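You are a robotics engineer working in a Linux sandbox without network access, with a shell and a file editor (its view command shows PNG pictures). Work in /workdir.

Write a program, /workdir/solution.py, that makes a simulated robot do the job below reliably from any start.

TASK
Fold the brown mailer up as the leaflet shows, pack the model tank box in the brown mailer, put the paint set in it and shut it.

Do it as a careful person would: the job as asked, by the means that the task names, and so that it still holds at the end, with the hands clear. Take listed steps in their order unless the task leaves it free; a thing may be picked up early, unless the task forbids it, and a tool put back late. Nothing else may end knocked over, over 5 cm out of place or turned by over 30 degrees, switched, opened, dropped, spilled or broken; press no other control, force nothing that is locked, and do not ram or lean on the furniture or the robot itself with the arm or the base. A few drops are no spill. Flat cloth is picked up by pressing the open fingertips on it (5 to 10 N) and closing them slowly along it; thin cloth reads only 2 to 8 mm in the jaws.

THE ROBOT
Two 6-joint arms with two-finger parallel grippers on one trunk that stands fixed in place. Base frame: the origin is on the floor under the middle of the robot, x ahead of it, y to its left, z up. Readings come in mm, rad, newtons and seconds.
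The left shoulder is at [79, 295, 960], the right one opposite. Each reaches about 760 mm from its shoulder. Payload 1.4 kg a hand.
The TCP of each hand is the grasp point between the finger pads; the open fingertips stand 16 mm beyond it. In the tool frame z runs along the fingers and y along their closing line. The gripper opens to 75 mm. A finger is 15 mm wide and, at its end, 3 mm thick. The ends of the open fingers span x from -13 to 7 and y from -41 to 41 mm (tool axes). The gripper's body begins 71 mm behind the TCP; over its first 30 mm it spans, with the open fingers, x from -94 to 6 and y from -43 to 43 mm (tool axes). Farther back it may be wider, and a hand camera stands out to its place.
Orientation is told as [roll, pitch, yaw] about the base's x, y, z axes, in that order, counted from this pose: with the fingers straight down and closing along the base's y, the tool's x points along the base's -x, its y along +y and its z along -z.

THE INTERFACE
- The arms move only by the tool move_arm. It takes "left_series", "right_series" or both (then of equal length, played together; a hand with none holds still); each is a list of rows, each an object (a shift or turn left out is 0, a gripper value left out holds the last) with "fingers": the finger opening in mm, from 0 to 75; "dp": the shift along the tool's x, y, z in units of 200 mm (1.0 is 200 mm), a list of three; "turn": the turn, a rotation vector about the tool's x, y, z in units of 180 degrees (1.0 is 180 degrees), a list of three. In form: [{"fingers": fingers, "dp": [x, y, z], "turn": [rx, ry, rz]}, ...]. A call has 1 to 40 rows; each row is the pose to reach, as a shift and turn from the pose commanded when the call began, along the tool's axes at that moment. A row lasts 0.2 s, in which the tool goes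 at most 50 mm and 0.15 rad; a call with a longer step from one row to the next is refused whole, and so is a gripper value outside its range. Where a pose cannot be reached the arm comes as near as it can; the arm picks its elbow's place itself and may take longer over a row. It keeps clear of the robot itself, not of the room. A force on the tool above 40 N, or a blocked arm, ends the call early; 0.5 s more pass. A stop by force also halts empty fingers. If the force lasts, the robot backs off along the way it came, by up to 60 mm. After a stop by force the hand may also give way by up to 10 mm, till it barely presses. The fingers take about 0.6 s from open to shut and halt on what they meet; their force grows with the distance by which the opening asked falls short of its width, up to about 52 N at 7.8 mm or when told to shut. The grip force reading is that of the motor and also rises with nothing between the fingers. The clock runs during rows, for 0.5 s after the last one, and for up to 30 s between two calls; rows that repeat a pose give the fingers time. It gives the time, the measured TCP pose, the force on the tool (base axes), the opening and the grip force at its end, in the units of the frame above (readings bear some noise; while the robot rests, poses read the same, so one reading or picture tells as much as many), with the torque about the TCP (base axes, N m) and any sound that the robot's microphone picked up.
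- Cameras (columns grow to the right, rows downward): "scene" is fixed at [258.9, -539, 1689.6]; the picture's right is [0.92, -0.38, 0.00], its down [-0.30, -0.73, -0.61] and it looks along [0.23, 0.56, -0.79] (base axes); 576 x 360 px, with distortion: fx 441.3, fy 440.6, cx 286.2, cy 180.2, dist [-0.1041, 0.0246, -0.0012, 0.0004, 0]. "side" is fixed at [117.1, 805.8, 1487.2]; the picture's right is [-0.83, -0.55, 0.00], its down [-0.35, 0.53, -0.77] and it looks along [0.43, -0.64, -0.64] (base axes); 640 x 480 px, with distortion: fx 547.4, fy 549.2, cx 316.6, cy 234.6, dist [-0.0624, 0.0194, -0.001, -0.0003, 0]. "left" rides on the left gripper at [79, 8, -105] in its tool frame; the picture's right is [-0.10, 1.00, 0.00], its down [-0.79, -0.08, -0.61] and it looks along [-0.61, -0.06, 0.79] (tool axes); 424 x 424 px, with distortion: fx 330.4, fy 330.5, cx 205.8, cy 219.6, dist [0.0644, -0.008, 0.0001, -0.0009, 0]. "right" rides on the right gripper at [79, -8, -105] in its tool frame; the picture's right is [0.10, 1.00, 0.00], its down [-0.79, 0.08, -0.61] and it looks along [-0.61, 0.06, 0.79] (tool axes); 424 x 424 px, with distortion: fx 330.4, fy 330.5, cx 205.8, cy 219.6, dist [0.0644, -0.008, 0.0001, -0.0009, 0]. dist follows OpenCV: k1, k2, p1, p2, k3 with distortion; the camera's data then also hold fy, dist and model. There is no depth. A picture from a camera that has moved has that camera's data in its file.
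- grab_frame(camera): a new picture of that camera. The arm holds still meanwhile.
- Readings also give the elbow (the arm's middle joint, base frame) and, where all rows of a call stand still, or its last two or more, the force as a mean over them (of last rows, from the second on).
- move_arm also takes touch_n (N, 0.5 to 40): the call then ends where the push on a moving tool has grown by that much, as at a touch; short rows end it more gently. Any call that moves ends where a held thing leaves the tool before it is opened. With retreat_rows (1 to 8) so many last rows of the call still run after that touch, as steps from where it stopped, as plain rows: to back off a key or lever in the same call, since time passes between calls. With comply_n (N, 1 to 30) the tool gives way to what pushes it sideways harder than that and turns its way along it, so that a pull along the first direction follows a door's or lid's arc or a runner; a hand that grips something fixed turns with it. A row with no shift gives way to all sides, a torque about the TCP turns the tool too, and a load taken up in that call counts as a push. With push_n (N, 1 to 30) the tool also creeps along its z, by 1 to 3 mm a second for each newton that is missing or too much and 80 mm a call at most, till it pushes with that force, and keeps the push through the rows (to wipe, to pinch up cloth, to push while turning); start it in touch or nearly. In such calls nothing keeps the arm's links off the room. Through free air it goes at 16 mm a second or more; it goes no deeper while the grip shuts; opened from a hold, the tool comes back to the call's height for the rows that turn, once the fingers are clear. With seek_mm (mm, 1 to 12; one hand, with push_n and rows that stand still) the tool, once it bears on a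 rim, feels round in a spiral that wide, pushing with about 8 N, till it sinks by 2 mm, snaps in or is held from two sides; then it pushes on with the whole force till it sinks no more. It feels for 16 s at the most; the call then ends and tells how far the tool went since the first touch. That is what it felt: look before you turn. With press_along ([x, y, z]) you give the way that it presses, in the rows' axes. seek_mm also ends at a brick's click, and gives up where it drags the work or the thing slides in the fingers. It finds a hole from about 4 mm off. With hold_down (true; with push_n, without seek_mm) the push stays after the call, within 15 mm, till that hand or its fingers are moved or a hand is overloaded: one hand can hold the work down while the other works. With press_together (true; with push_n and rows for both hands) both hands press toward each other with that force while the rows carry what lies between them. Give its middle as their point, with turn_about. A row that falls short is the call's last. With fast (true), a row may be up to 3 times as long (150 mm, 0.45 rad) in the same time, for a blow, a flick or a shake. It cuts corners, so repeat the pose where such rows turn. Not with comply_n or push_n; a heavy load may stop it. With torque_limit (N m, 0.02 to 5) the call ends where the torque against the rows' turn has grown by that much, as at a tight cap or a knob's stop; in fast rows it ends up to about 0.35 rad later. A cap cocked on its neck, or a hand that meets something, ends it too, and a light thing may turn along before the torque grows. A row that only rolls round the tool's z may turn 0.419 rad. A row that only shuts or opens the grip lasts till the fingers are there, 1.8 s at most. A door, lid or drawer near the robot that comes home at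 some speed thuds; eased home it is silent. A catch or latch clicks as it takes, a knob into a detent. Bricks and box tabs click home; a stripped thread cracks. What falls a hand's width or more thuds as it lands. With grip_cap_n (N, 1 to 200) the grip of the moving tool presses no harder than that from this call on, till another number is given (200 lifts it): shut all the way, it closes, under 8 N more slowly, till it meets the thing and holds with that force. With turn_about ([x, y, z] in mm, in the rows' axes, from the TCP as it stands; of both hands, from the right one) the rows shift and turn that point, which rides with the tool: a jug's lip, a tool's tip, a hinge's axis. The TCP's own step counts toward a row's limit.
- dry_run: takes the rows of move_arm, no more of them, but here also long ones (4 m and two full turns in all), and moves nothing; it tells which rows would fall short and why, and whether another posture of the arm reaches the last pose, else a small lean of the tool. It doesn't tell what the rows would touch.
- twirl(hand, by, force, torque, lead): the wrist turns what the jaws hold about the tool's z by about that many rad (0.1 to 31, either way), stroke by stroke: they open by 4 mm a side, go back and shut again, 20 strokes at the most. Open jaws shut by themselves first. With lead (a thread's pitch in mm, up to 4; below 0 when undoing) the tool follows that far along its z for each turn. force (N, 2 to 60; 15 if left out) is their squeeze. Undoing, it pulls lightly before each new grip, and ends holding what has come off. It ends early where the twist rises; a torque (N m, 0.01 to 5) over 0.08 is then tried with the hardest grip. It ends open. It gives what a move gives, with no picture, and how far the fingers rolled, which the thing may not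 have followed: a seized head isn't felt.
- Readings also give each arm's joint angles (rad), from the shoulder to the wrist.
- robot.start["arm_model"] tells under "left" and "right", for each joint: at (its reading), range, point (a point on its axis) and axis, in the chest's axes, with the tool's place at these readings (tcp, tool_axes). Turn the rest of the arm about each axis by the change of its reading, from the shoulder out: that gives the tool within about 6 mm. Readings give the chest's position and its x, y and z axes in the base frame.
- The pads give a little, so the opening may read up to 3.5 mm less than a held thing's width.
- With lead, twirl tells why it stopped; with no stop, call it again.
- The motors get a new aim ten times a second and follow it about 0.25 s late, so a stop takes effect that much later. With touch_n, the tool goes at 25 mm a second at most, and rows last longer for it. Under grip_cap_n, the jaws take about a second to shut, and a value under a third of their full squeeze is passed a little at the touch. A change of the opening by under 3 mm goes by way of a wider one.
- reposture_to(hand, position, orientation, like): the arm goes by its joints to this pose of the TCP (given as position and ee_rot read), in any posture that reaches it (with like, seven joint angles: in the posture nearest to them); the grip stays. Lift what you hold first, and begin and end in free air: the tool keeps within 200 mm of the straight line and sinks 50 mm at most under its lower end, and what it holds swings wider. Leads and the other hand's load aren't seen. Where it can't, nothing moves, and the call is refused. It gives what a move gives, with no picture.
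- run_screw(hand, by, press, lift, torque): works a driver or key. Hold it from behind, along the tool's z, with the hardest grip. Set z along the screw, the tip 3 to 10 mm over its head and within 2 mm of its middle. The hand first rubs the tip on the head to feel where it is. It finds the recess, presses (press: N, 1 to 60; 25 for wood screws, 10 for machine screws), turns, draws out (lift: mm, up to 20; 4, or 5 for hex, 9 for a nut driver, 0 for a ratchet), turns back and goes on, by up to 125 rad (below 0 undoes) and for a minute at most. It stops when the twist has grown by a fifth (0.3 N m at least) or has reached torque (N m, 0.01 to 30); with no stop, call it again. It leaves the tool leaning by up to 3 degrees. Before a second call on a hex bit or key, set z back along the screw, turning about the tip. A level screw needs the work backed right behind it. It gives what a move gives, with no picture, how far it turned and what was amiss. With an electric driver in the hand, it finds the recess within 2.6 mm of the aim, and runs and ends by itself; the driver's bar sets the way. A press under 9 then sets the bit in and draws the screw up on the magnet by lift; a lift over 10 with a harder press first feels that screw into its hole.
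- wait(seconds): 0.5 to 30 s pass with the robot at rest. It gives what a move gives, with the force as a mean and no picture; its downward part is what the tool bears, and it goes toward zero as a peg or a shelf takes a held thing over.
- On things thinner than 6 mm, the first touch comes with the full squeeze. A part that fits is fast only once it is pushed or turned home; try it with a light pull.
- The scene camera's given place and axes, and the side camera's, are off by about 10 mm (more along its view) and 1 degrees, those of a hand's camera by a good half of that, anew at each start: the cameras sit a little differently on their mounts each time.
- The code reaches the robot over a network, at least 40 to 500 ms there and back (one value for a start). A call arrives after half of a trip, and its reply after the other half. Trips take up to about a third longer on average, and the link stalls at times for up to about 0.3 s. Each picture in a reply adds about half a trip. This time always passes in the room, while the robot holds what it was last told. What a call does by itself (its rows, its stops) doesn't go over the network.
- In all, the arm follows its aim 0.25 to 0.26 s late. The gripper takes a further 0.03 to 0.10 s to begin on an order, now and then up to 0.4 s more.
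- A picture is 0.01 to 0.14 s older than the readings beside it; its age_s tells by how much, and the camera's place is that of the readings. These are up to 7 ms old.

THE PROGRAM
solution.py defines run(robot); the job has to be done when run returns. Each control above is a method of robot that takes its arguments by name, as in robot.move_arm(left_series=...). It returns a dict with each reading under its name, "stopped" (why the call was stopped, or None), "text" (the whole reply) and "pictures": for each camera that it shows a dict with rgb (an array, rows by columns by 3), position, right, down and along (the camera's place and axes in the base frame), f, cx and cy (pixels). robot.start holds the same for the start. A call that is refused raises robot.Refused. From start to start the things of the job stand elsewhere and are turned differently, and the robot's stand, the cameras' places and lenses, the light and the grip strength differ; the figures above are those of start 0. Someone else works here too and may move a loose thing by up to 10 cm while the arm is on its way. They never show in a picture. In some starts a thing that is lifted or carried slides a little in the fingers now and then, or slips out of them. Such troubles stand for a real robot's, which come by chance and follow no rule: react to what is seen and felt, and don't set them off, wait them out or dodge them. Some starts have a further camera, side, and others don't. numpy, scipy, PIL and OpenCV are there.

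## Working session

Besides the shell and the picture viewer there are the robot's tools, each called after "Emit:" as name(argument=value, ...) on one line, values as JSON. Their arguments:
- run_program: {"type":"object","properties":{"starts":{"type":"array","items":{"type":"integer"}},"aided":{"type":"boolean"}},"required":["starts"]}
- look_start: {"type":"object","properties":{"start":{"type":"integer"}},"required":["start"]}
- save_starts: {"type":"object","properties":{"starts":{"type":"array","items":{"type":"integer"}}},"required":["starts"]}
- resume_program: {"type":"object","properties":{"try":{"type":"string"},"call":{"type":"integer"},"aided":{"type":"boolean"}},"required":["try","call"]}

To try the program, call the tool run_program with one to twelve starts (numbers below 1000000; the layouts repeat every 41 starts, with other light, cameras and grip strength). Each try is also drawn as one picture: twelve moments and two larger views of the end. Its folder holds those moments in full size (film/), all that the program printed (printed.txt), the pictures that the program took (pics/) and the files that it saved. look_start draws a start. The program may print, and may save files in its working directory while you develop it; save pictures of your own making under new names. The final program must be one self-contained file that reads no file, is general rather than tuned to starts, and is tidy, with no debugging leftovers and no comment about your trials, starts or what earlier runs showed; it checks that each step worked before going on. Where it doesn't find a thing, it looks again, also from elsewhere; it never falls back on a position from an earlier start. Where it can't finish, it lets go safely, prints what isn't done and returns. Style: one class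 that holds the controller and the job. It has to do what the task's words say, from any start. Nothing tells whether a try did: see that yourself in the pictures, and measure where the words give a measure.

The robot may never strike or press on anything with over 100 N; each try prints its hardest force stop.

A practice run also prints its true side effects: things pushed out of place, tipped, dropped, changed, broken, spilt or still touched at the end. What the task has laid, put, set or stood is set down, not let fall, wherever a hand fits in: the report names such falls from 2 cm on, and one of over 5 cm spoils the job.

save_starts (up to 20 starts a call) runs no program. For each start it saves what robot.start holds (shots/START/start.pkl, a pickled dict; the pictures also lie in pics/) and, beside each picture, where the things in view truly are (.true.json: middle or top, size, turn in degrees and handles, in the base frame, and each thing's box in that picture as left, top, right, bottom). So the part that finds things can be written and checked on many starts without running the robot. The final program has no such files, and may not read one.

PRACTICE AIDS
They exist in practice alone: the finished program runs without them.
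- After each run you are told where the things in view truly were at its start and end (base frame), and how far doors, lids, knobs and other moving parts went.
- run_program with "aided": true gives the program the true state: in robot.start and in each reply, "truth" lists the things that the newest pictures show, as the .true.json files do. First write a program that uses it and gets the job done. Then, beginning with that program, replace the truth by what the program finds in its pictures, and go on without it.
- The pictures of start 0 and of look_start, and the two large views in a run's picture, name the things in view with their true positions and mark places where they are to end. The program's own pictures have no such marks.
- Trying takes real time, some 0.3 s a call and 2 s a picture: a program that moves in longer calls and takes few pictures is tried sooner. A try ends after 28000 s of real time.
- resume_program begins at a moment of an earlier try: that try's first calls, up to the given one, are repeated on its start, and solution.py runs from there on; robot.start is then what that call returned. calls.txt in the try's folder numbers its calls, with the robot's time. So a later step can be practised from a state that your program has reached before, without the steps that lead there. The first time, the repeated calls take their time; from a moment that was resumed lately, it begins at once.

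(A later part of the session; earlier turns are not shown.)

View /tmp/m0.png

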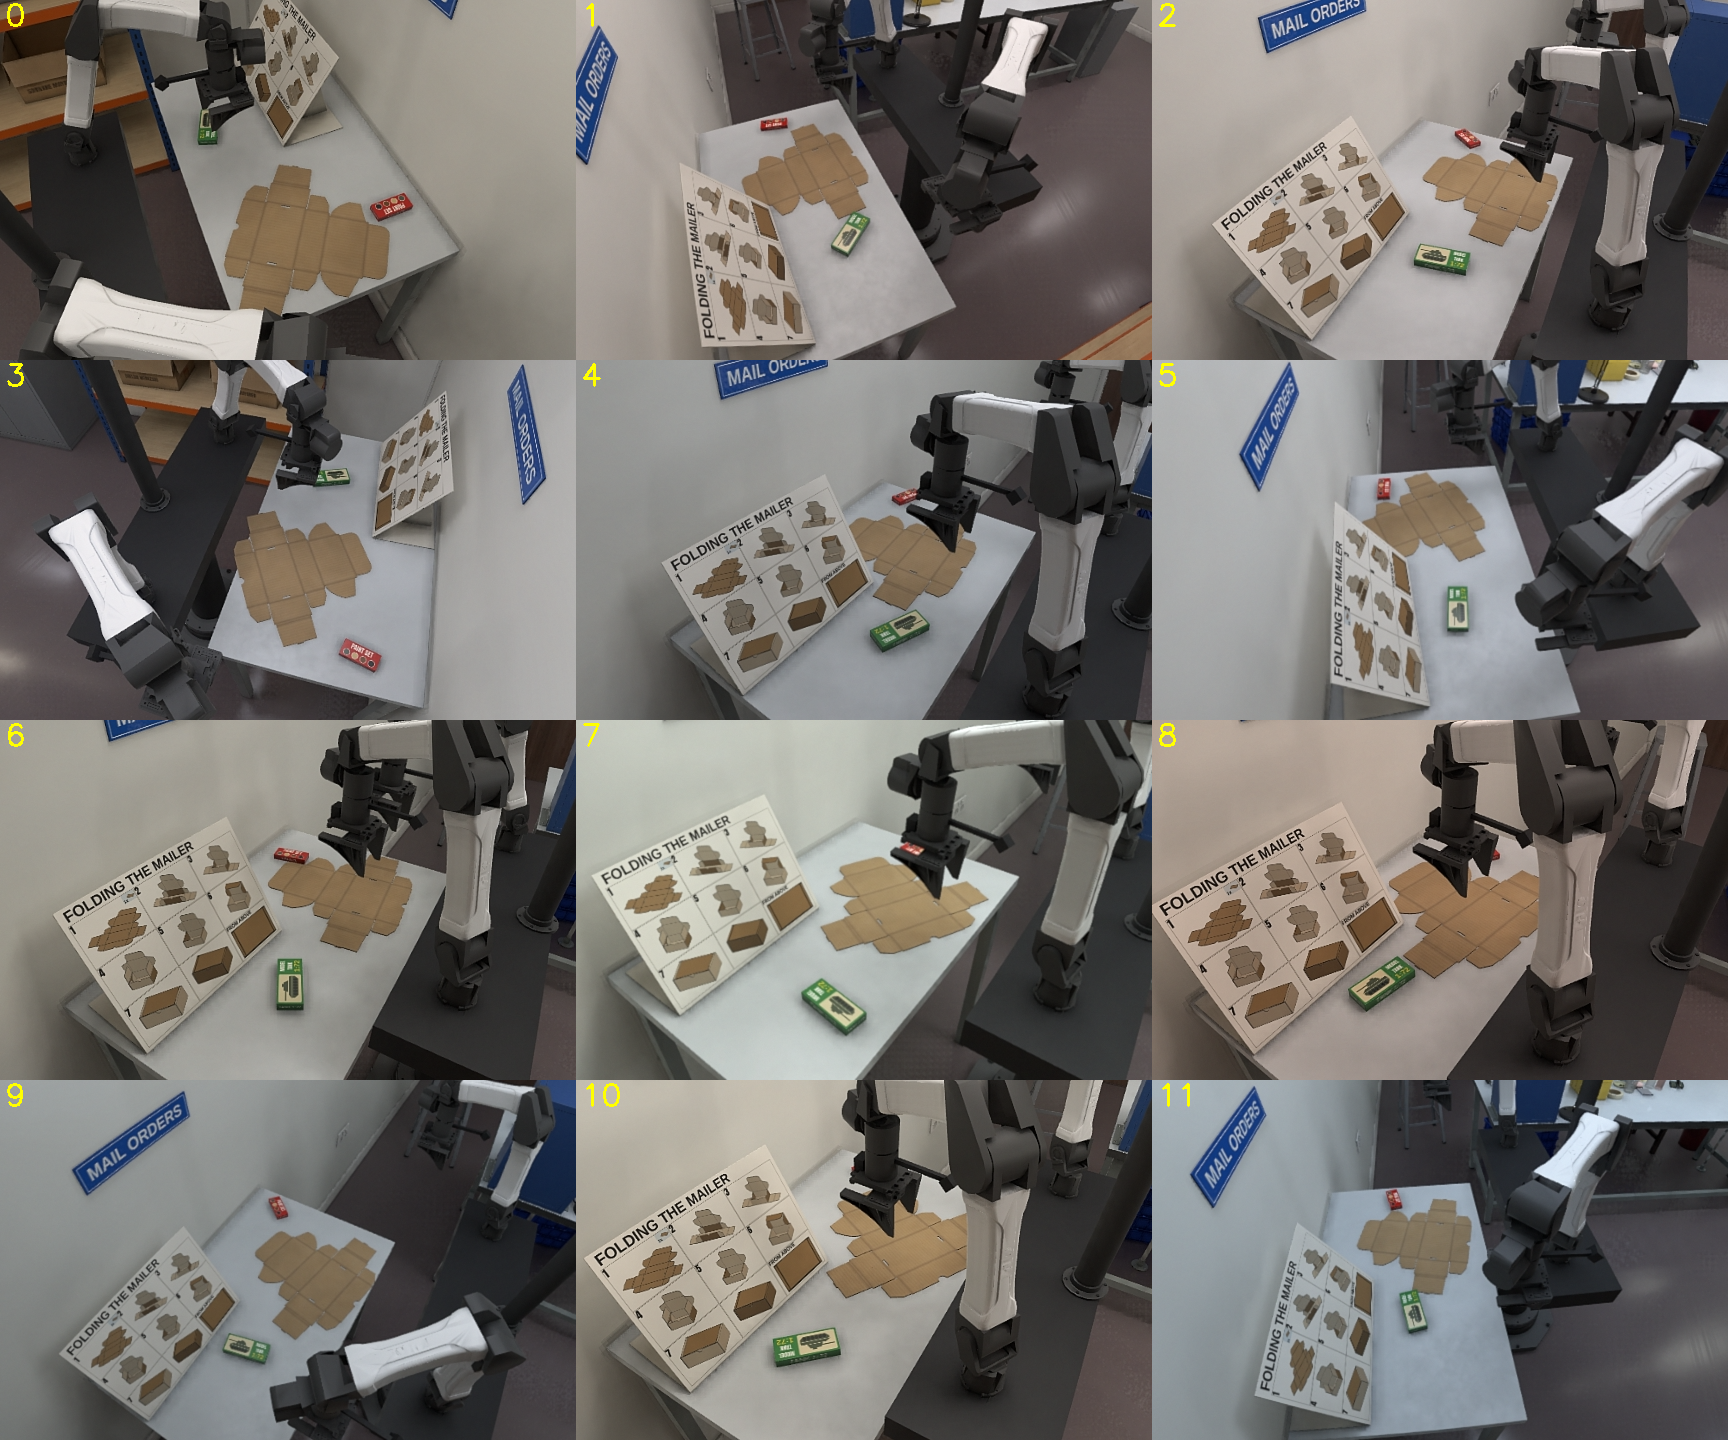

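View /tmp/m12.png

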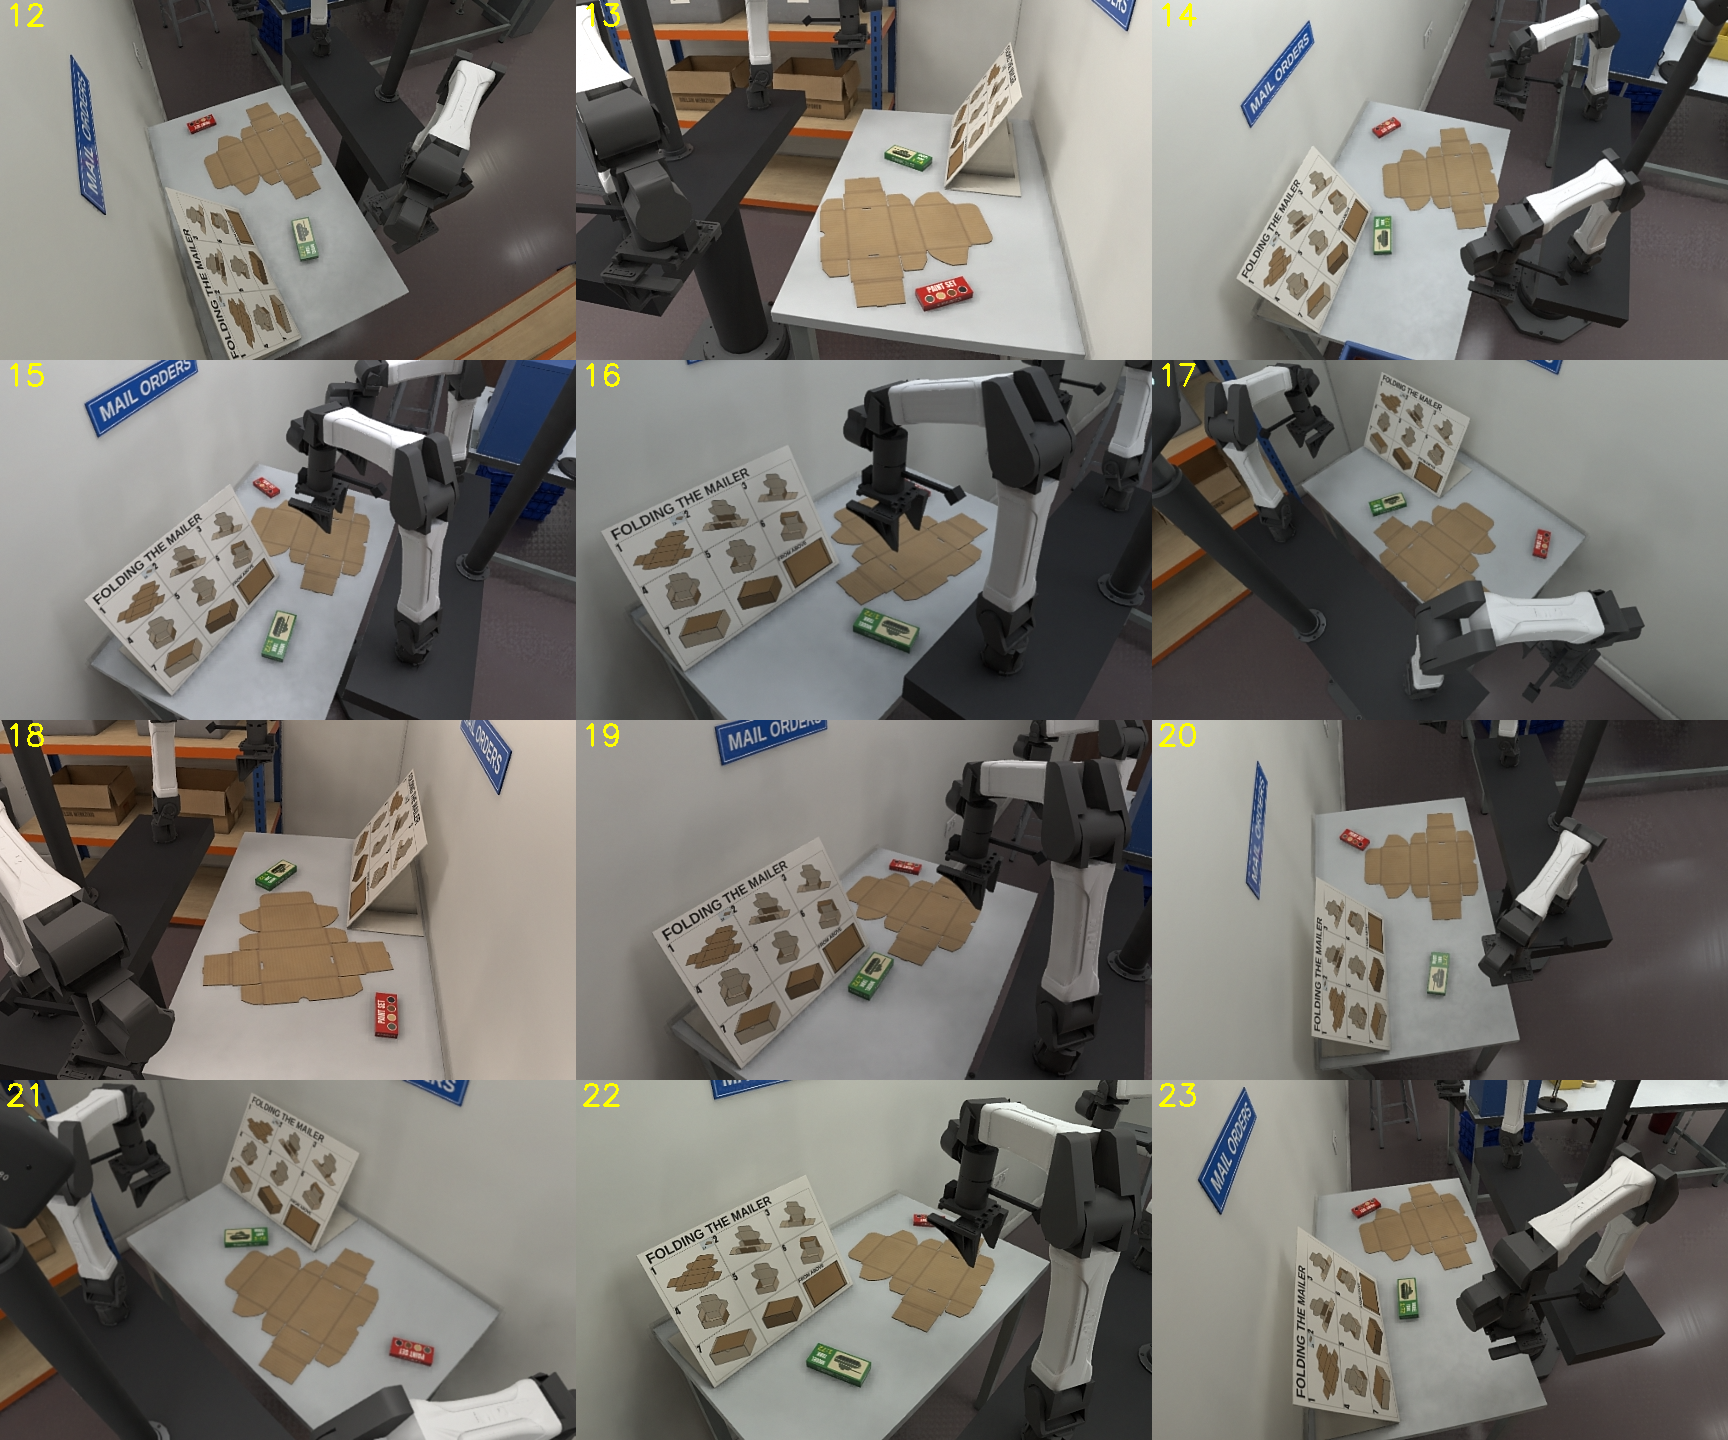

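```bash
cd /workdir; python3 -c "
import cv2,numpy as np
im=cv2.imread('shots/16/pics/000_scene.png')
p=np.float32([[25,166],[214,87],[262,205],[103,308]])
H=cv2.getPerspectiveTransform(p,np.float32([[0,0],[1500,0],[1500,1100],[0,1100]]))
cv2.imwrite('/tmp/l.png',cv2.warpPerspective(im,H,(1500,1100),flags=cv2.INTER_CUBIC))
"
cat shots/1/pics/000_scene.true.json | python3 -c "
import json,sys
for t in json.load(sys.stdin)['things']: print({k:v for k,v in t.items() if k!='box'})"
```

```text
{'name': 'brown mailer', 'centre': [441.0, 35.0, 751.0], 'size': [176.0, 103.0, 3.0], 'yaw': -84.0, 'tilt': 0, 'foot_top_z': [750.0, 753.0]}
{'name': 'model tank box', 'centre': [449.0, 315.0, 760.0], 'size': [125.0, 54.0, 21.0], 'yaw': -140.0, 'tilt': 0, 'foot_top_z': [750.0, 771.0]}
{'name': 'brown mailer inside', 'top': [445.0, 35.0, 753.0], 'size': [132.0, 76.0], 'yaw': -84.0}
{'name': 'paint set', 'centre': [556.0, -229.0, 758.0], 'size': [100.0, 44.0, 17.0], 'yaw': -12.0, 'tilt': 0, 'foot_top_z': [750.0, 767.0]}
{'name': 'brown mailer right front ear', 'centre': [371.0, -80.0, 751.0], 'handles': [[376.0, -97.0, 751.0]], 'moves': 'turns', 'axis': [-1.0, -0.1, 0.0], 'pivot': [366.0, -58.0, 751.0], 'now': -0.0, 'shut_open': [90.0, 0.0]}
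{'name': 'brown mailer front wall', 'centre': [359.0, 27.0, 751.0], 'moves': 'turns', 'axis': [-0.1, 1.0, 0.0], 'pivot': [389.0, 30.0, 751.0], 'now': 0.0, 'shut_open': [90.0, 0.0]}
{'name': 'brown mailer right outer wall', 'centre': [452.0, -84.0, 751.0], 'moves': 'turns', 'axis': [-1.0, -0.1, 0.0], 'pivot': [449.0, -53.0, 751.0], 'now': -0.0, 'shut_open': [90.0, 0.0]}
{'name': 'brown mailer right wall top', 'centre': [455.0, -117.0, 751.0], 'moves': 'turns', 'axis': [-1.0, -0.1, 0.0], 'pivot': [455.0, -114.0, 751.0], 'now': -0.0, 'shut_open': [90.0, 0.0]}
{'name': 'brown mailer right inner wall', 'centre': [458.0, -150.0, 751.0], 'handles': [[461.0, -173.0, 751.0]], 'moves': 'turns', 'axis': [-1.0, -0.1, 0.0], 'pivot': [456.0, -121.0, 751.0], 'now': -0.0, 'shut_open': [90.0, 0.0]}
{'name': 'brown mailer right back ear', 'centre': [531.0, -65.0, 751.0], 'handles': [[529.0, -82.0, 751.0]], 'moves': 'turns', 'axis': [-1.0, -0.1, 0.0], 'pivot': [531.0, -42.0, 751.0], 'now': 0.0, 'shut_open': [90.0, 0.0]}
{'name': 'brown mailer left front ear', 'centre': [350.0, 134.0, 751.0], 'handles': [[352.0, 151.0, 751.0]], 'moves': 'turns', 'axis': [1.0, 0.1, 0.0], 'pivot': [350.0, 111.0, 751.0], 'now': -0.0, 'shut_open': [90.0, 0.0]}
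{'name': 'brown mailer back wall', 'centre': [522.0, 43.0, 751.0], 'moves': 'turns', 'axis': [0.1, -1.0, 0.0], 'pivot': [492.0, 40.0, 751.0], 'now': -0.0, 'shut_open': [90.0, 0.0]}
{'name': 'brown mailer left outer wall', 'centre': [429.0, 153.0, 751.0], 'moves': 'turns', 'axis': [1.0, 0.1, 0.0], 'pivot': [432.0, 123.0, 751.0], 'now': -0.0, 'shut_open': [90.0, 0.0]}
{'name': 'brown mailer left wall top', 'centre': [426.0, 187.0, 751.0], 'moves': 'turns', 'axis': [1.0, 0.1, 0.0], 'pivot': [426.0, 183.0, 751.0], 'now': -0.0, 'shut_open': [90.0, 0.0]}
{'name': 'brown mailer right lid wing', 'centre': [612.0, -49.0, 751.0], 'handles': [[624.0, -69.0, 751.0]], 'moves': 'turns', 'axis': [-1.0, -0.1, 0.0], 'pivot': [608.0, -27.0, 751.0], 'now': 0.0, 'shut_open': [90.0, 0.0]}
{'name': 'brown mailer left back ear', 'centre': [510.0, 149.0, 751.0], 'handles': [[505.0, 166.0, 751.0]], 'moves': 'turns', 'axis': [1.0, 0.1, 0.0], 'pivot': [515.0, 127.0, 751.0], 'now': 0.0, 'shut_open': [90.0, 0.0]}
```

View /tmp/l.png

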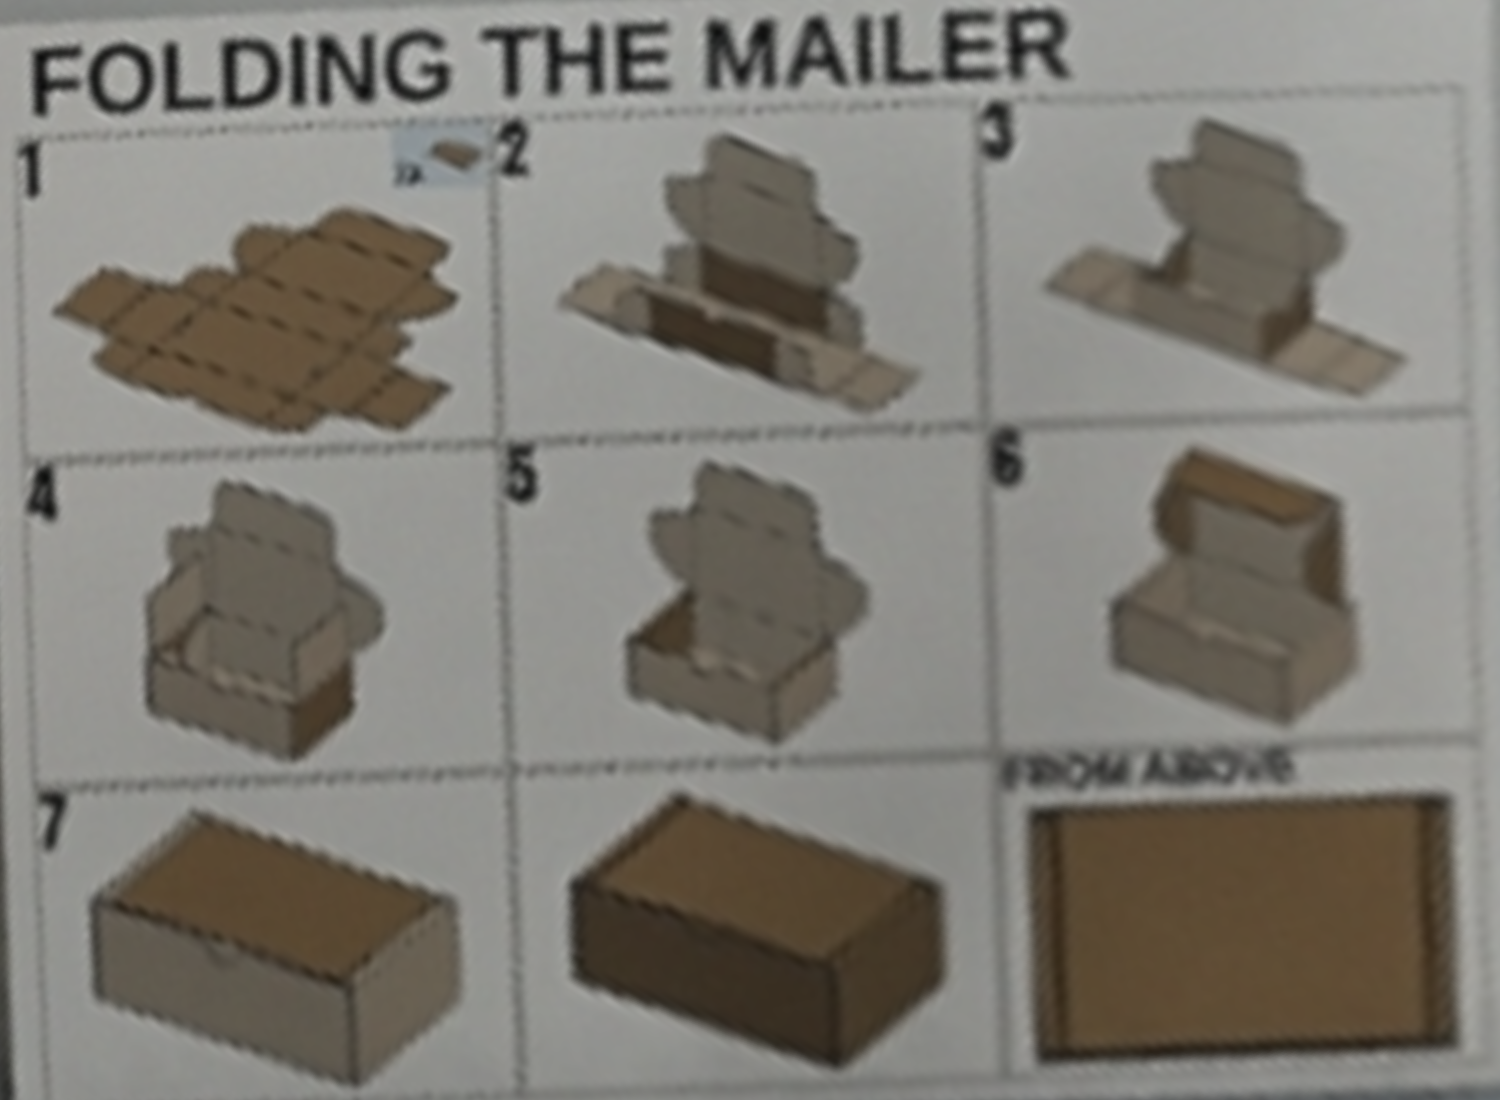

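View /tmp/m24.png

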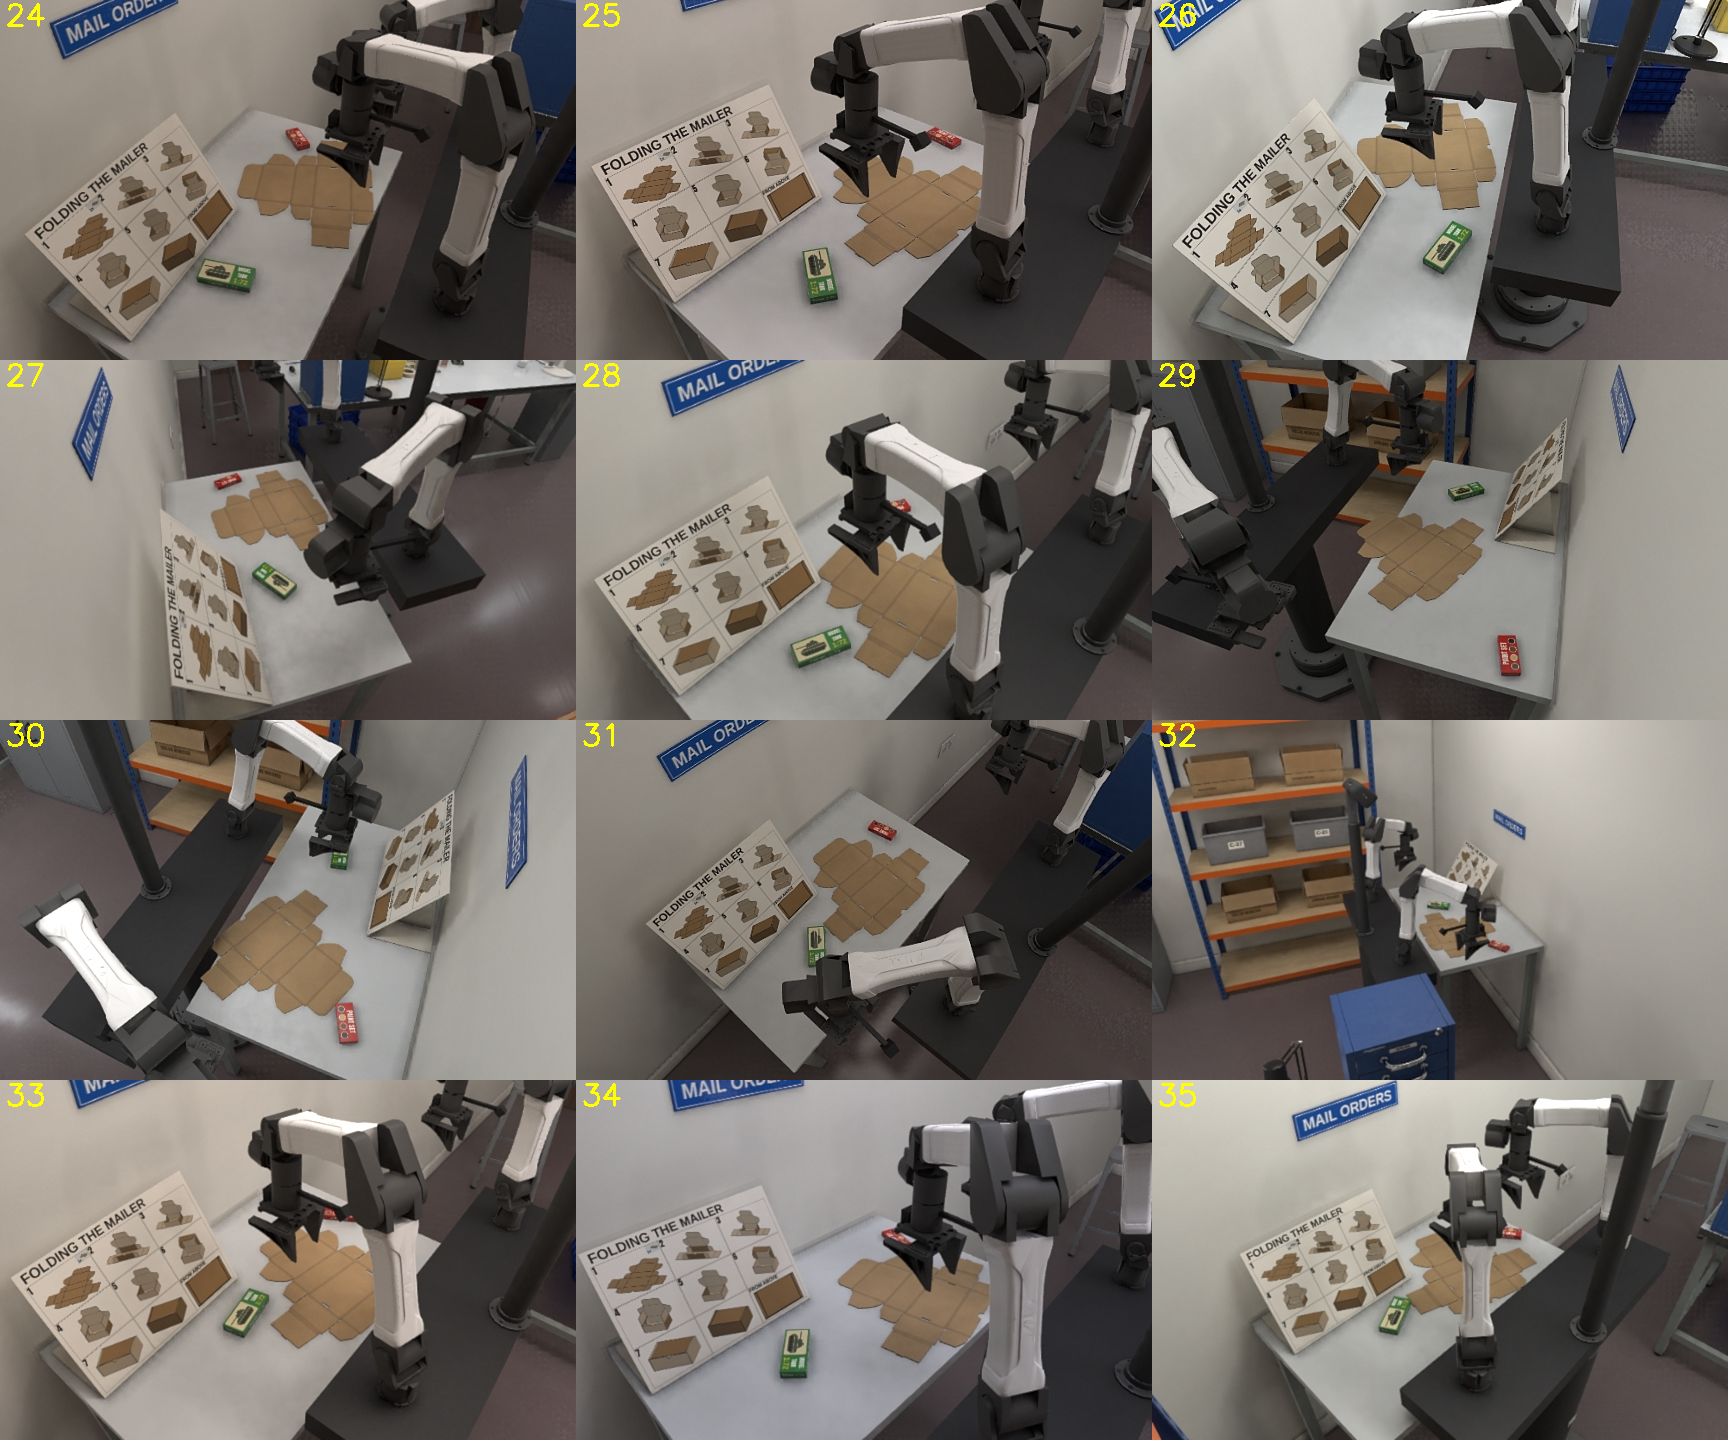

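Emit:
save_starts(starts=[40,41,42,59,62,70,79,1000,2001,3002])

```text
shots/40: start.pkl, pics/000_scene.true.json, pics/000_right.true.json, pics/000_left.true.json, pics/000_side.true.json
shots/41: start.pkl, pics/000_scene.true.json, pics/000_right.true.json, pics/000_left.true.json, pics/000_side.true.json
shots/42: start.pkl, pics/000_scene.true.json, pics/000_right.true.json, pics/000_left.true.json, pics/000_side.true.json
shots/59: start.pkl, pics/000_scene.true.json, pics/000_right.true.json, pics/000_left.true.json, pics/000_side.true.json
shots/62: start.pkl, pics/000_scene.true.json, pics/000_right.true.json, pics/000_left.true.json, pics/000_side.true.json
shots/70: start.pkl, pics/000_scene.true.json, pics/000_right.true.json, pics/000_left.true.json, pics/000_side.true.json
shots/79: start.pkl, pics/000_scene.true.json, pics/000_right.true.json, pics/000_left.true.json, pics/000_side.true.json
shots/1000: start.pkl, pics/000_scene.true.json, pics/000_right.true.json, pics/000_left.true.json, pics/000_side.true.json
shots/2001: start.pkl, pics/000_scene.true.json, pics/000_right.true.json, pics/000_left.true.json, pics/000_side.true.json
shots/3002: start.pkl, pics/000_scene.true.json, pics/000_right.true.json, pics/000_left.true.json, pics/000_side.true.json
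```

```bash
cd /workdir; cat > dev/geom.py <<'E'
import json,glob,pickle,numpy as np,cv2,collections,os
acc=collections.defaultdict(lambda: collections.defaultdict(list))
for s in sorted(int(x) for x in os.listdir('shots')):
    th={}
    for f in glob.glob(f'shots/{s}/pics/*.true.json'):
        for t in json.load(open(f))['things']: th[t['name']]=t
    m=th['brown mailer']; a=np.radians(m['yaw']); R=np.array([[np.cos(a),-np.sin(a),0],[np.sin(a),np.cos(a),0],[0,0,1]]); c=np.array(m['centre']); c[2]=750
    if s>=40: print(s,m['centre'],m['yaw'],th['model tank box']['centre'],th['paint set']['centre'])
    for n,t in th.items():
        if n.startswith('brown mailer '):
            for k in ['centre','pivot','top']:
                if k in t: acc[n][k].append((np.array(t[k])-c)@R)
            if 'handles' in t: acc[n]['h'].append((np.array(t['handles'][0])-c)@R)
            if 'axis' in t: acc[n]['axis'].append(np.array(t['axis'])@R); acc[n]['so'].append(t['shut_open'])
for n in sorted(acc):
    print(n[13:],len(acc[n].get('centre',[])),{k:np.round(np.mean(v,0),1).tolist() for k,v in acc[n].items() if len(v)})
for s in range(41):
    d=pickle.load(open(f'shots/{s}/start.pkl','rb'))
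    print(s,d['left_position'],d['right_position'],d['chest position'],[ (c,p['position'].round().tolist(),p['f'],p['rgb'].shape[:2]) for c,p in d['pictures'].items() if c in('scene','side')], d['pictures']['left']['f'])
E
python3 dev/geom.py
```

```text
40 [379.0, -60.0, 751.0] -82.0 [448.0, 194.0, 760.0] [546.0, -227.0, 758.0]
41 [451.0, -37.0, 751.0] -124.0 [397.0, 373.0, 760.0] [744.0, -78.0, 758.0]
42 [441.0, 35.0, 751.0] -84.0 [449.0, 315.0, 760.0] [556.0, -229.0, 758.0]
59 [483.0, -31.0, 751.0] 14.0 [381.0, 296.0, 760.0] [682.0, -157.0, 758.0]
62 [466.0, 30.0, 751.0] 14.0 [483.0, 345.0, 760.0] [528.0, -206.0, 758.0]
70 [502.0, 38.0, 751.0] 67.0 [522.0, 400.0, 760.0] [778.0, -221.0, 758.0]
79 [396.0, 11.0, 751.0] 150.0 [373.0, 271.0, 760.0] [514.0, -253.0, 758.0]
1000 [387.0, 73.0, 751.0] -100.0 [291.0, 315.0, 760.0] [561.0, -141.0, 758.0]
2001 [305.0, 57.0, 751.0] -99.0 [446.0, 275.0, 760.0] [481.0, -174.0, 758.0]
3002 [456.0, 76.0, 751.0] -101.0 [555.0, 393.0, 760.0] [767.0, -129.0, 758.0]
back wall 33 {'centre': [-0.0, 82.1, 1.0], 'pivot': [-0.0, 51.5, 1.0], 'axis': [1.0, 0.0, 0.0], 'so': [90.0, 0.0]}
front wall 30 {'centre': [0.1, -81.6, 1.0], 'pivot': [0.0, -51.5, 1.0], 'axis': [-1.0, -0.0, 0.0], 'so': [90.0, 0.0]}
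inside 0 {'top': [0.1, 4.0, 3.0]}
left back ear 33 {'centre': [-107.4, 80.4, 1.0], 'pivot': [-85.0, 82.6, 1.0], 'h': [-124.4, 76.7, 1.0], 'axis': [-0.0, 1.0, 0.0], 'so': [90.0, 0.0]}
left front ear 41 {'centre': [-107.5, -80.6, 1.0], 'pivot': [-84.8, -82.8, 1.0], 'h': [-124.3, -76.7, 1.0], 'axis': [-0.0, 1.0, 0.0], 'so': [90.0, 0.0]}
left inner wall 41 {'centre': [-185.7, -0.1, 1.0], 'pivot': [-156.1, -0.1, 1.0], 'h': [-208.2, -0.1, 1.0], 'axis': [-0.0, 1.0, 0.0], 'so': [90.0, 0.0]}
left lid wing 24 {'centre': [-99.2, 162.4, 1.0], 'pivot': [-77.0, 160.8, 1.0], 'h': [-120.9, 172.5, 1.0], 'axis': [-0.0, 1.0, 0.0], 'so': [90.0, 0.0]}
left outer wall 43 {'centre': [-118.9, -0.1, 1.0], 'pivot': [-88.3, 0.0, 1.0], 'axis': [-0.0, 1.0, 0.0], 'so': [90.0, 0.0]}
left wall top 42 {'centre': [-152.9, -0.1, 1.0], 'pivot': [-149.3, -0.1, 1.0], 'axis': [-0.0, 1.0, 0.0], 'so': [90.0, 0.0]}
lid 18 {'centre': [0.1, 162.5, 1.0], 'pivot': [0.1, 112.4, 1.0], 'axis': [1.0, 0.0, 0.0], 'so': [90.0, 0.0]}
right back ear 31 {'centre': [107.5, 80.6, 1.0], 'pivot': [84.8, 82.7, 1.0], 'h': [124.4, 76.7, 1.0], 'axis': [0.0, -1.0, 0.0], 'so': [90.0, 0.0]}
right front ear 36 {'centre': [107.6, -80.5, 1.0], 'pivot': [85.0, -82.6, 1.0], 'h': [124.5, -76.8, 1.0], 'axis': [0.0, -1.0, 0.0], 'so': [90.0, 0.0]}
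right inner wall 37 {'centre': [185.9, 0.1, 1.0], 'pivot': [156.1, 0.1, 1.0], 'h': [208.2, 0.2, 1.0], 'axis': [0.0, -1.0, 0.0], 'so': [90.0, 0.0]}
right lid wing 10 {'centre': [99.7, 162.3, 1.0], 'pivot': [77.3, 160.7, 1.0], 'h': [121.1, 172.2, 1.0], 'axis': [-0.0, -1.0, 0.0], 'so': [90.0, 0.0]}
right outer wall 39 {'centre': [119.1, 0.1, 1.0], 'pivot': [88.4, 0.1, 1.0], 'axis': [0.0, -1.0, 0.0], 'so': [90.0, 0.0]}
right wall top 34 {'centre': [152.8, 0.1, 1.0], 'pivot': [149.4, 0.1, 1.0], 'axis': [0.0, -1.0, 0.0], 'so': [90.0, 0.0]}
tuck flap 12 {'centre': [0.4, 238.9, 1.0], 'pivot': [0.2, 212.1, 1.0], 'h': [0.3, 258.1, 1.0], 'axis': [1.0, -0.0, 0.0], 'so': [90.0, 0.0]}
0 [375.1, 207.8, 962.2] [273.9, -446.6, 1022.9] [-0.0, -0.1, 960.0] [('scene', [259.0, -539.0, 1690.0], 441.3, (360, 576)), ('side', [117.0, 806.0, 1487.0], 547.4, (480, 640))] 330.4
1 [248.8, 479.2, 988.7] [318.9, -88.6, 962.0] [-0.0, -0.1, 960.1] [('scene', [583.0, 742.0, 1514.0], 313.6, (360, 576)), ('side', [216.0, 4.0, 1756.0], 480.7, (480, 640))] 330.4
2 [266.9, 55.7, 961.3] [237.3, -494.3, 960.9] [0.2, -0.2, 960.0] [('scene', [168.0, 780.0, 1465.0], 389.0, (360, 576)), ('side', [578.0, -798.0, 1464.0], 564.8, (480, 640))] 330.4
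3 [317.5, 99.4, 962.7] [247.6, -479.9, 1005.3] [-0.0, -0.1, 959.9] [('scene', [491.0, -549.0, 1709.0], 372.8, (360, 576)), ('side', [-166.0, -826.0, 2321.0], 608.8, (480, 640))] 330.4
4 [305.3, 133.3, 993.8] [248.9, -479.4, 996.4] [-0.1, -0.1, 959.9] [('scene', [100.0, 738.0, 1440.0], 392.6, (360, 576)), ('side', [452.0, -1098.0, 1628.0], 608.8, (480, 640))] 330.4
5 [281.2, 433.7, 958.6] [348.3, -185.1, 962.3] [0.1, 0.0, 960.2] [('scene', [548.0, 681.0, 1530.0], 329.0, (360, 576)), ('side', [-70.0, -946.0, 2055.0], 608.8, (480, 640))] 330.4
6 [306.0, 131.6, 962.6] [317.6, -98.0, 962.2] [-0.1, 0.1, 960.1] [('scene', [68.0, 849.0, 1432.0], 410.4, (360, 576)), ('side', [468.0, -527.0, 1349.0], 542.7, (480, 640))] 330.4
7 [308.2, 245.9, 961.5] [302.2, -394.7, 957.9] [0.1, -0.1, 960.0] [('scene', [52.0, 864.0, 1415.0], 441.3, (360, 576)), ('side', [699.0, 916.0, 1417.0], 457.4, (480, 640))] 330.4
8 [304.6, 138.6, 962.3] [268.4, -459.7, 992.1] [-0.0, -0.0, 960.0] [('scene', [-18.0, 701.0, 1441.0], 441.3, (360, 576)), ('side', [456.0, -828.0, 1903.0], 608.8, (480, 640))] 330.4
9 [229.0, 497.1, 962.2] [286.8, -423.5, 980.0] [0.0, -0.1, 960.0] [('scene', [256.0, 675.0, 1714.0], 358.3, (360, 576)), ('side', [86.0, -351.0, 1715.0], 576.3, (480, 640))] 330.4
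10 [305.6, 127.4, 961.5] [261.7, -468.0, 960.6] [0.1, 0.0, 960.2] [('scene', [39.0, 700.0, 1470.0], 441.3, (360, 576)), ('side', [392.0, -775.0, 1462.0], 559.4, (480, 640))] 330.4
11 [213.3, 508.7, 1002.6] [297.2, -405.1, 994.1] [0.1, -0.2, 960.2] [('scene', [450.0, 866.0, 1564.0], 322.2, (360, 576)), ('side', [-108.0, -39.0, 2160.0], 608.8, (480, 640))] 330.4
12 [257.0, 471.5, 1013.4] [268.6, -455.7, 960.5] [-0.1, 0.0, 960.1] [('scene', [612.0, 621.0, 1663.0], 317.7, (360, 576)), ('side', [-79.0, 853.0, 1168.0], 531.9, (480, 640))] 330.4
13 [279.9, 437.1, 959.7] [242.9, -487.8, 960.2] [-0.0, -0.0, 960.2] [('scene', [624.0, -851.0, 1407.0], 441.3, (360, 576)), ('side', [-101.0, 919.0, 1650.0], 608.8, (480, 640))] 330.4
14 [249.7, 479.5, 1002.7] [303.9, -136.9, 962.4] [-0.2, 0.0, 960.0] [('scene', [309.0, 932.0, 1922.0], 441.3, (360, 576)), ('side', [206.0, 244.0, 1771.0], 525.4, (480, 640))] 330.4
15 [313.8, 111.8, 990.2] [304.0, -132.7, 994.2] [-0.1, 0.1, 960.0] [('scene', [169.0, 706.0, 1562.0], 353.3, (360, 576)), ('side', [618.0, -363.0, 1600.0], 426.0, (480, 640))] 330.4
16 [307.8, 245.1, 961.0] [287.5, -419.9, 958.0] [0.0, -0.1, 959.9] [('scene', [-54.0, 785.0, 1474.0], 441.3, (360, 576)), ('side', [459.0, -705.0, 1492.0], 608.8, (480, 640))] 330.4
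17 [274.3, 450.8, 961.8] [252.1, -480.4, 960.5] [-0.0, 0.1, 959.9] [('scene', [17.0, -424.0, 1682.0], 328.6, (360, 576)), ('side', [156.0, 517.0, 1682.0], 422.0, (480, 640))] 330.4
18 [261.4, 466.7, 1002.8] [265.9, -458.0, 961.5] [0.2, -0.1, 960.1] [('scene', [576.0, -737.0, 1490.0], 441.3, (360, 576)), ('side', [76.0, 502.0, 1649.0], 516.4, (480, 640))] 330.4
19 [267.7, 51.5, 963.1] [236.7, -492.2, 961.3] [0.0, -0.1, 959.8] [('scene', [141.0, 752.0, 1432.0], 388.4, (360, 576)), ('side', [403.0, -980.0, 1790.0], 608.8, (480, 640))] 330.4
20 [228.8, 502.5, 960.4] [289.8, -421.4, 958.3] [-0.1, -0.1, 960.1] [('scene', [493.0, 849.0, 1999.0], 441.3, (360, 576)), ('side', [45.0, 524.0, 1716.0], 495.5, (480, 640))] 330.4
21 [247.0, 481.6, 988.0] [278.7, -444.8, 961.1] [0.0, 0.1, 960.2] [('scene', [-32.0, -370.0, 1696.0], 441.3, (360, 576)), ('side', [-364.0, -690.0, 2288.0], 608.8, (480, 640))] 330.4
22 [308.4, 124.3, 1004.5] [264.9, -461.2, 960.0] [0.0, -0.0, 959.9] [('scene', [57.0, 719.0, 1462.0], 408.0, (360, 576)), ('side', [598.0, -772.0, 1462.0], 573.0, (480, 640))] 330.4
23 [297.6, 400.7, 959.6] [210.9, -514.2, 1000.5] [-0.1, -0.0, 960.0] [('scene', [531.0, 651.0, 1547.0], 330.2, (360, 576)), ('side', [-328.0, -1130.0, 2038.0], 608.8, (480, 640))] 330.4
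24 [285.2, 172.6, 1003.7] [312.4, -112.7, 961.8] [-0.2, 0.1, 960.1] [('scene', [168.0, 770.0, 1512.0], 387.3, (360, 576)), ('side', [715.0, -464.0, 1441.0], 481.5, (480, 640))] 330.4
25 [319.2, 294.8, 961.9] [297.0, -400.6, 959.0] [-0.1, -0.1, 960.2] [('scene', [-68.0, 817.0, 1449.0], 441.3, (360, 576)), ('side', [424.0, -571.0, 1648.0], 532.8, (480, 640))] 330.4
26 [328.0, 221.1, 962.1] [281.3, -435.6, 980.0] [-0.1, 0.1, 960.0] [('scene', [163.0, 839.0, 1531.0], 409.9, (360, 576)), ('side', [471.0, -700.0, 1532.0], 574.5, (480, 640))] 330.4
27 [285.7, 428.3, 959.2] [232.7, -494.0, 1018.1] [0.1, 0.0, 959.9] [('scene', [557.0, 757.0, 1502.0], 320.8, (360, 576)), ('side', [-77.0, -118.0, 2192.0], 608.8, (480, 640))] 330.4
28 [323.9, 226.4, 1013.6] [297.0, -403.8, 957.6] [0.0, 0.2, 960.2] [('scene', [-8.0, 670.0, 1622.0], 441.0, (360, 576)), ('side', [-90.0, -515.0, 1551.0], 564.0, (480, 640))] 330.4
29 [346.9, 186.0, 963.2] [276.8, -439.5, 961.1] [-0.1, -0.0, 959.8] [('scene', [737.0, -689.0, 1522.0], 365.5, (360, 576)), ('side', [299.0, 790.0, 1522.0], 489.6, (480, 640))] 330.4
30 [339.4, 248.7, 961.9] [293.3, -415.9, 960.1] [-0.2, -0.1, 960.0] [('scene', [549.0, -476.0, 1690.0], 380.6, (360, 576)), ('side', [28.0, 753.0, 1490.0], 534.0, (480, 640))] 330.4
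31 [213.9, 516.7, 961.1] [296.5, -405.6, 958.4] [-0.1, -0.1, 959.9] [('scene', [147.0, 592.0, 1711.0], 332.2, (360, 576)), ('side', [137.0, -369.0, 1712.0], 608.8, (480, 640))] 330.4
32 [261.4, 463.5, 959.8] [264.9, -466.0, 960.2] [-0.1, 0.0, 960.0] [('scene', [-342.0, -1808.0, 1996.0], 441.3, (360, 576)), ('side', [-245.0, 620.0, 1398.0], 492.3, (480, 640))] 330.4
33 [349.3, 184.8, 961.5] [282.8, -430.6, 958.6] [0.1, -0.0, 959.9] [('scene', [-26.0, 729.0, 1570.0], 441.3, (360, 576)), ('side', [380.0, -671.0, 1588.0], 578.1, (480, 640))] 330.4
34 [314.6, 108.8, 962.7] [344.6, -190.6, 961.8] [0.1, 0.0, 959.9] [('scene', [-30.0, 692.0, 1425.0], 425.9, (360, 576)), ('side', [660.0, -503.0, 1496.0], 470.9, (480, 640))] 330.4
35 [264.4, 71.1, 985.7] [284.0, -174.8, 1009.5] [0.0, -0.0, 959.9] [('scene', [-288.0, 751.0, 1692.0], 441.3, (360, 576)), ('side', [392.0, 1012.0, 1691.0], 608.8, (480, 640))] 330.4
36 [280.2, 436.0, 959.7] [327.8, -220.2, 961.8] [0.1, -0.3, 960.0] [('scene', [698.0, -469.0, 1576.0], 318.0, (360, 576)), ('side', [171.0, -101.0, 1760.0], 479.6, (480, 640))] 330.4
37 [252.6, 97.4, 1022.6] [339.1, -201.2, 984.8] [-0.1, -0.1, 959.9] [('scene', [216.0, 806.0, 1430.0], 374.4, (360, 576)), ('side', [-97.0, -1074.0, 1866.0], 608.8, (480, 640))] 330.4
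38 [259.0, 468.1, 999.4] [258.5, -84.1, 994.2] [0.0, -0.1, 960.2] [('scene', [120.0, 558.0, 1635.0], 441.3, (360, 576)), ('side', [430.0, -617.0, 1459.0], 472.6, (480, 640))] 330.4
39 [350.0, 179.6, 962.4] [283.2, -427.8, 958.9] [-0.0, 0.0, 959.9] [('scene', [164.0, 749.0, 1562.0], 386.9, (360, 576)), ('side', [214.0, -624.0, 1561.0], 435.8, (480, 640))] 330.4
40 [275.1, 439.9, 960.5] [246.0, -484.6, 960.3] [0.0, 0.1, 959.9] [('scene', [561.0, -817.0, 1370.0], 441.3, (360, 576)), ('side', [-73.0, 667.0, 1370.0], 534.2, (480, 640))] 330.4
```

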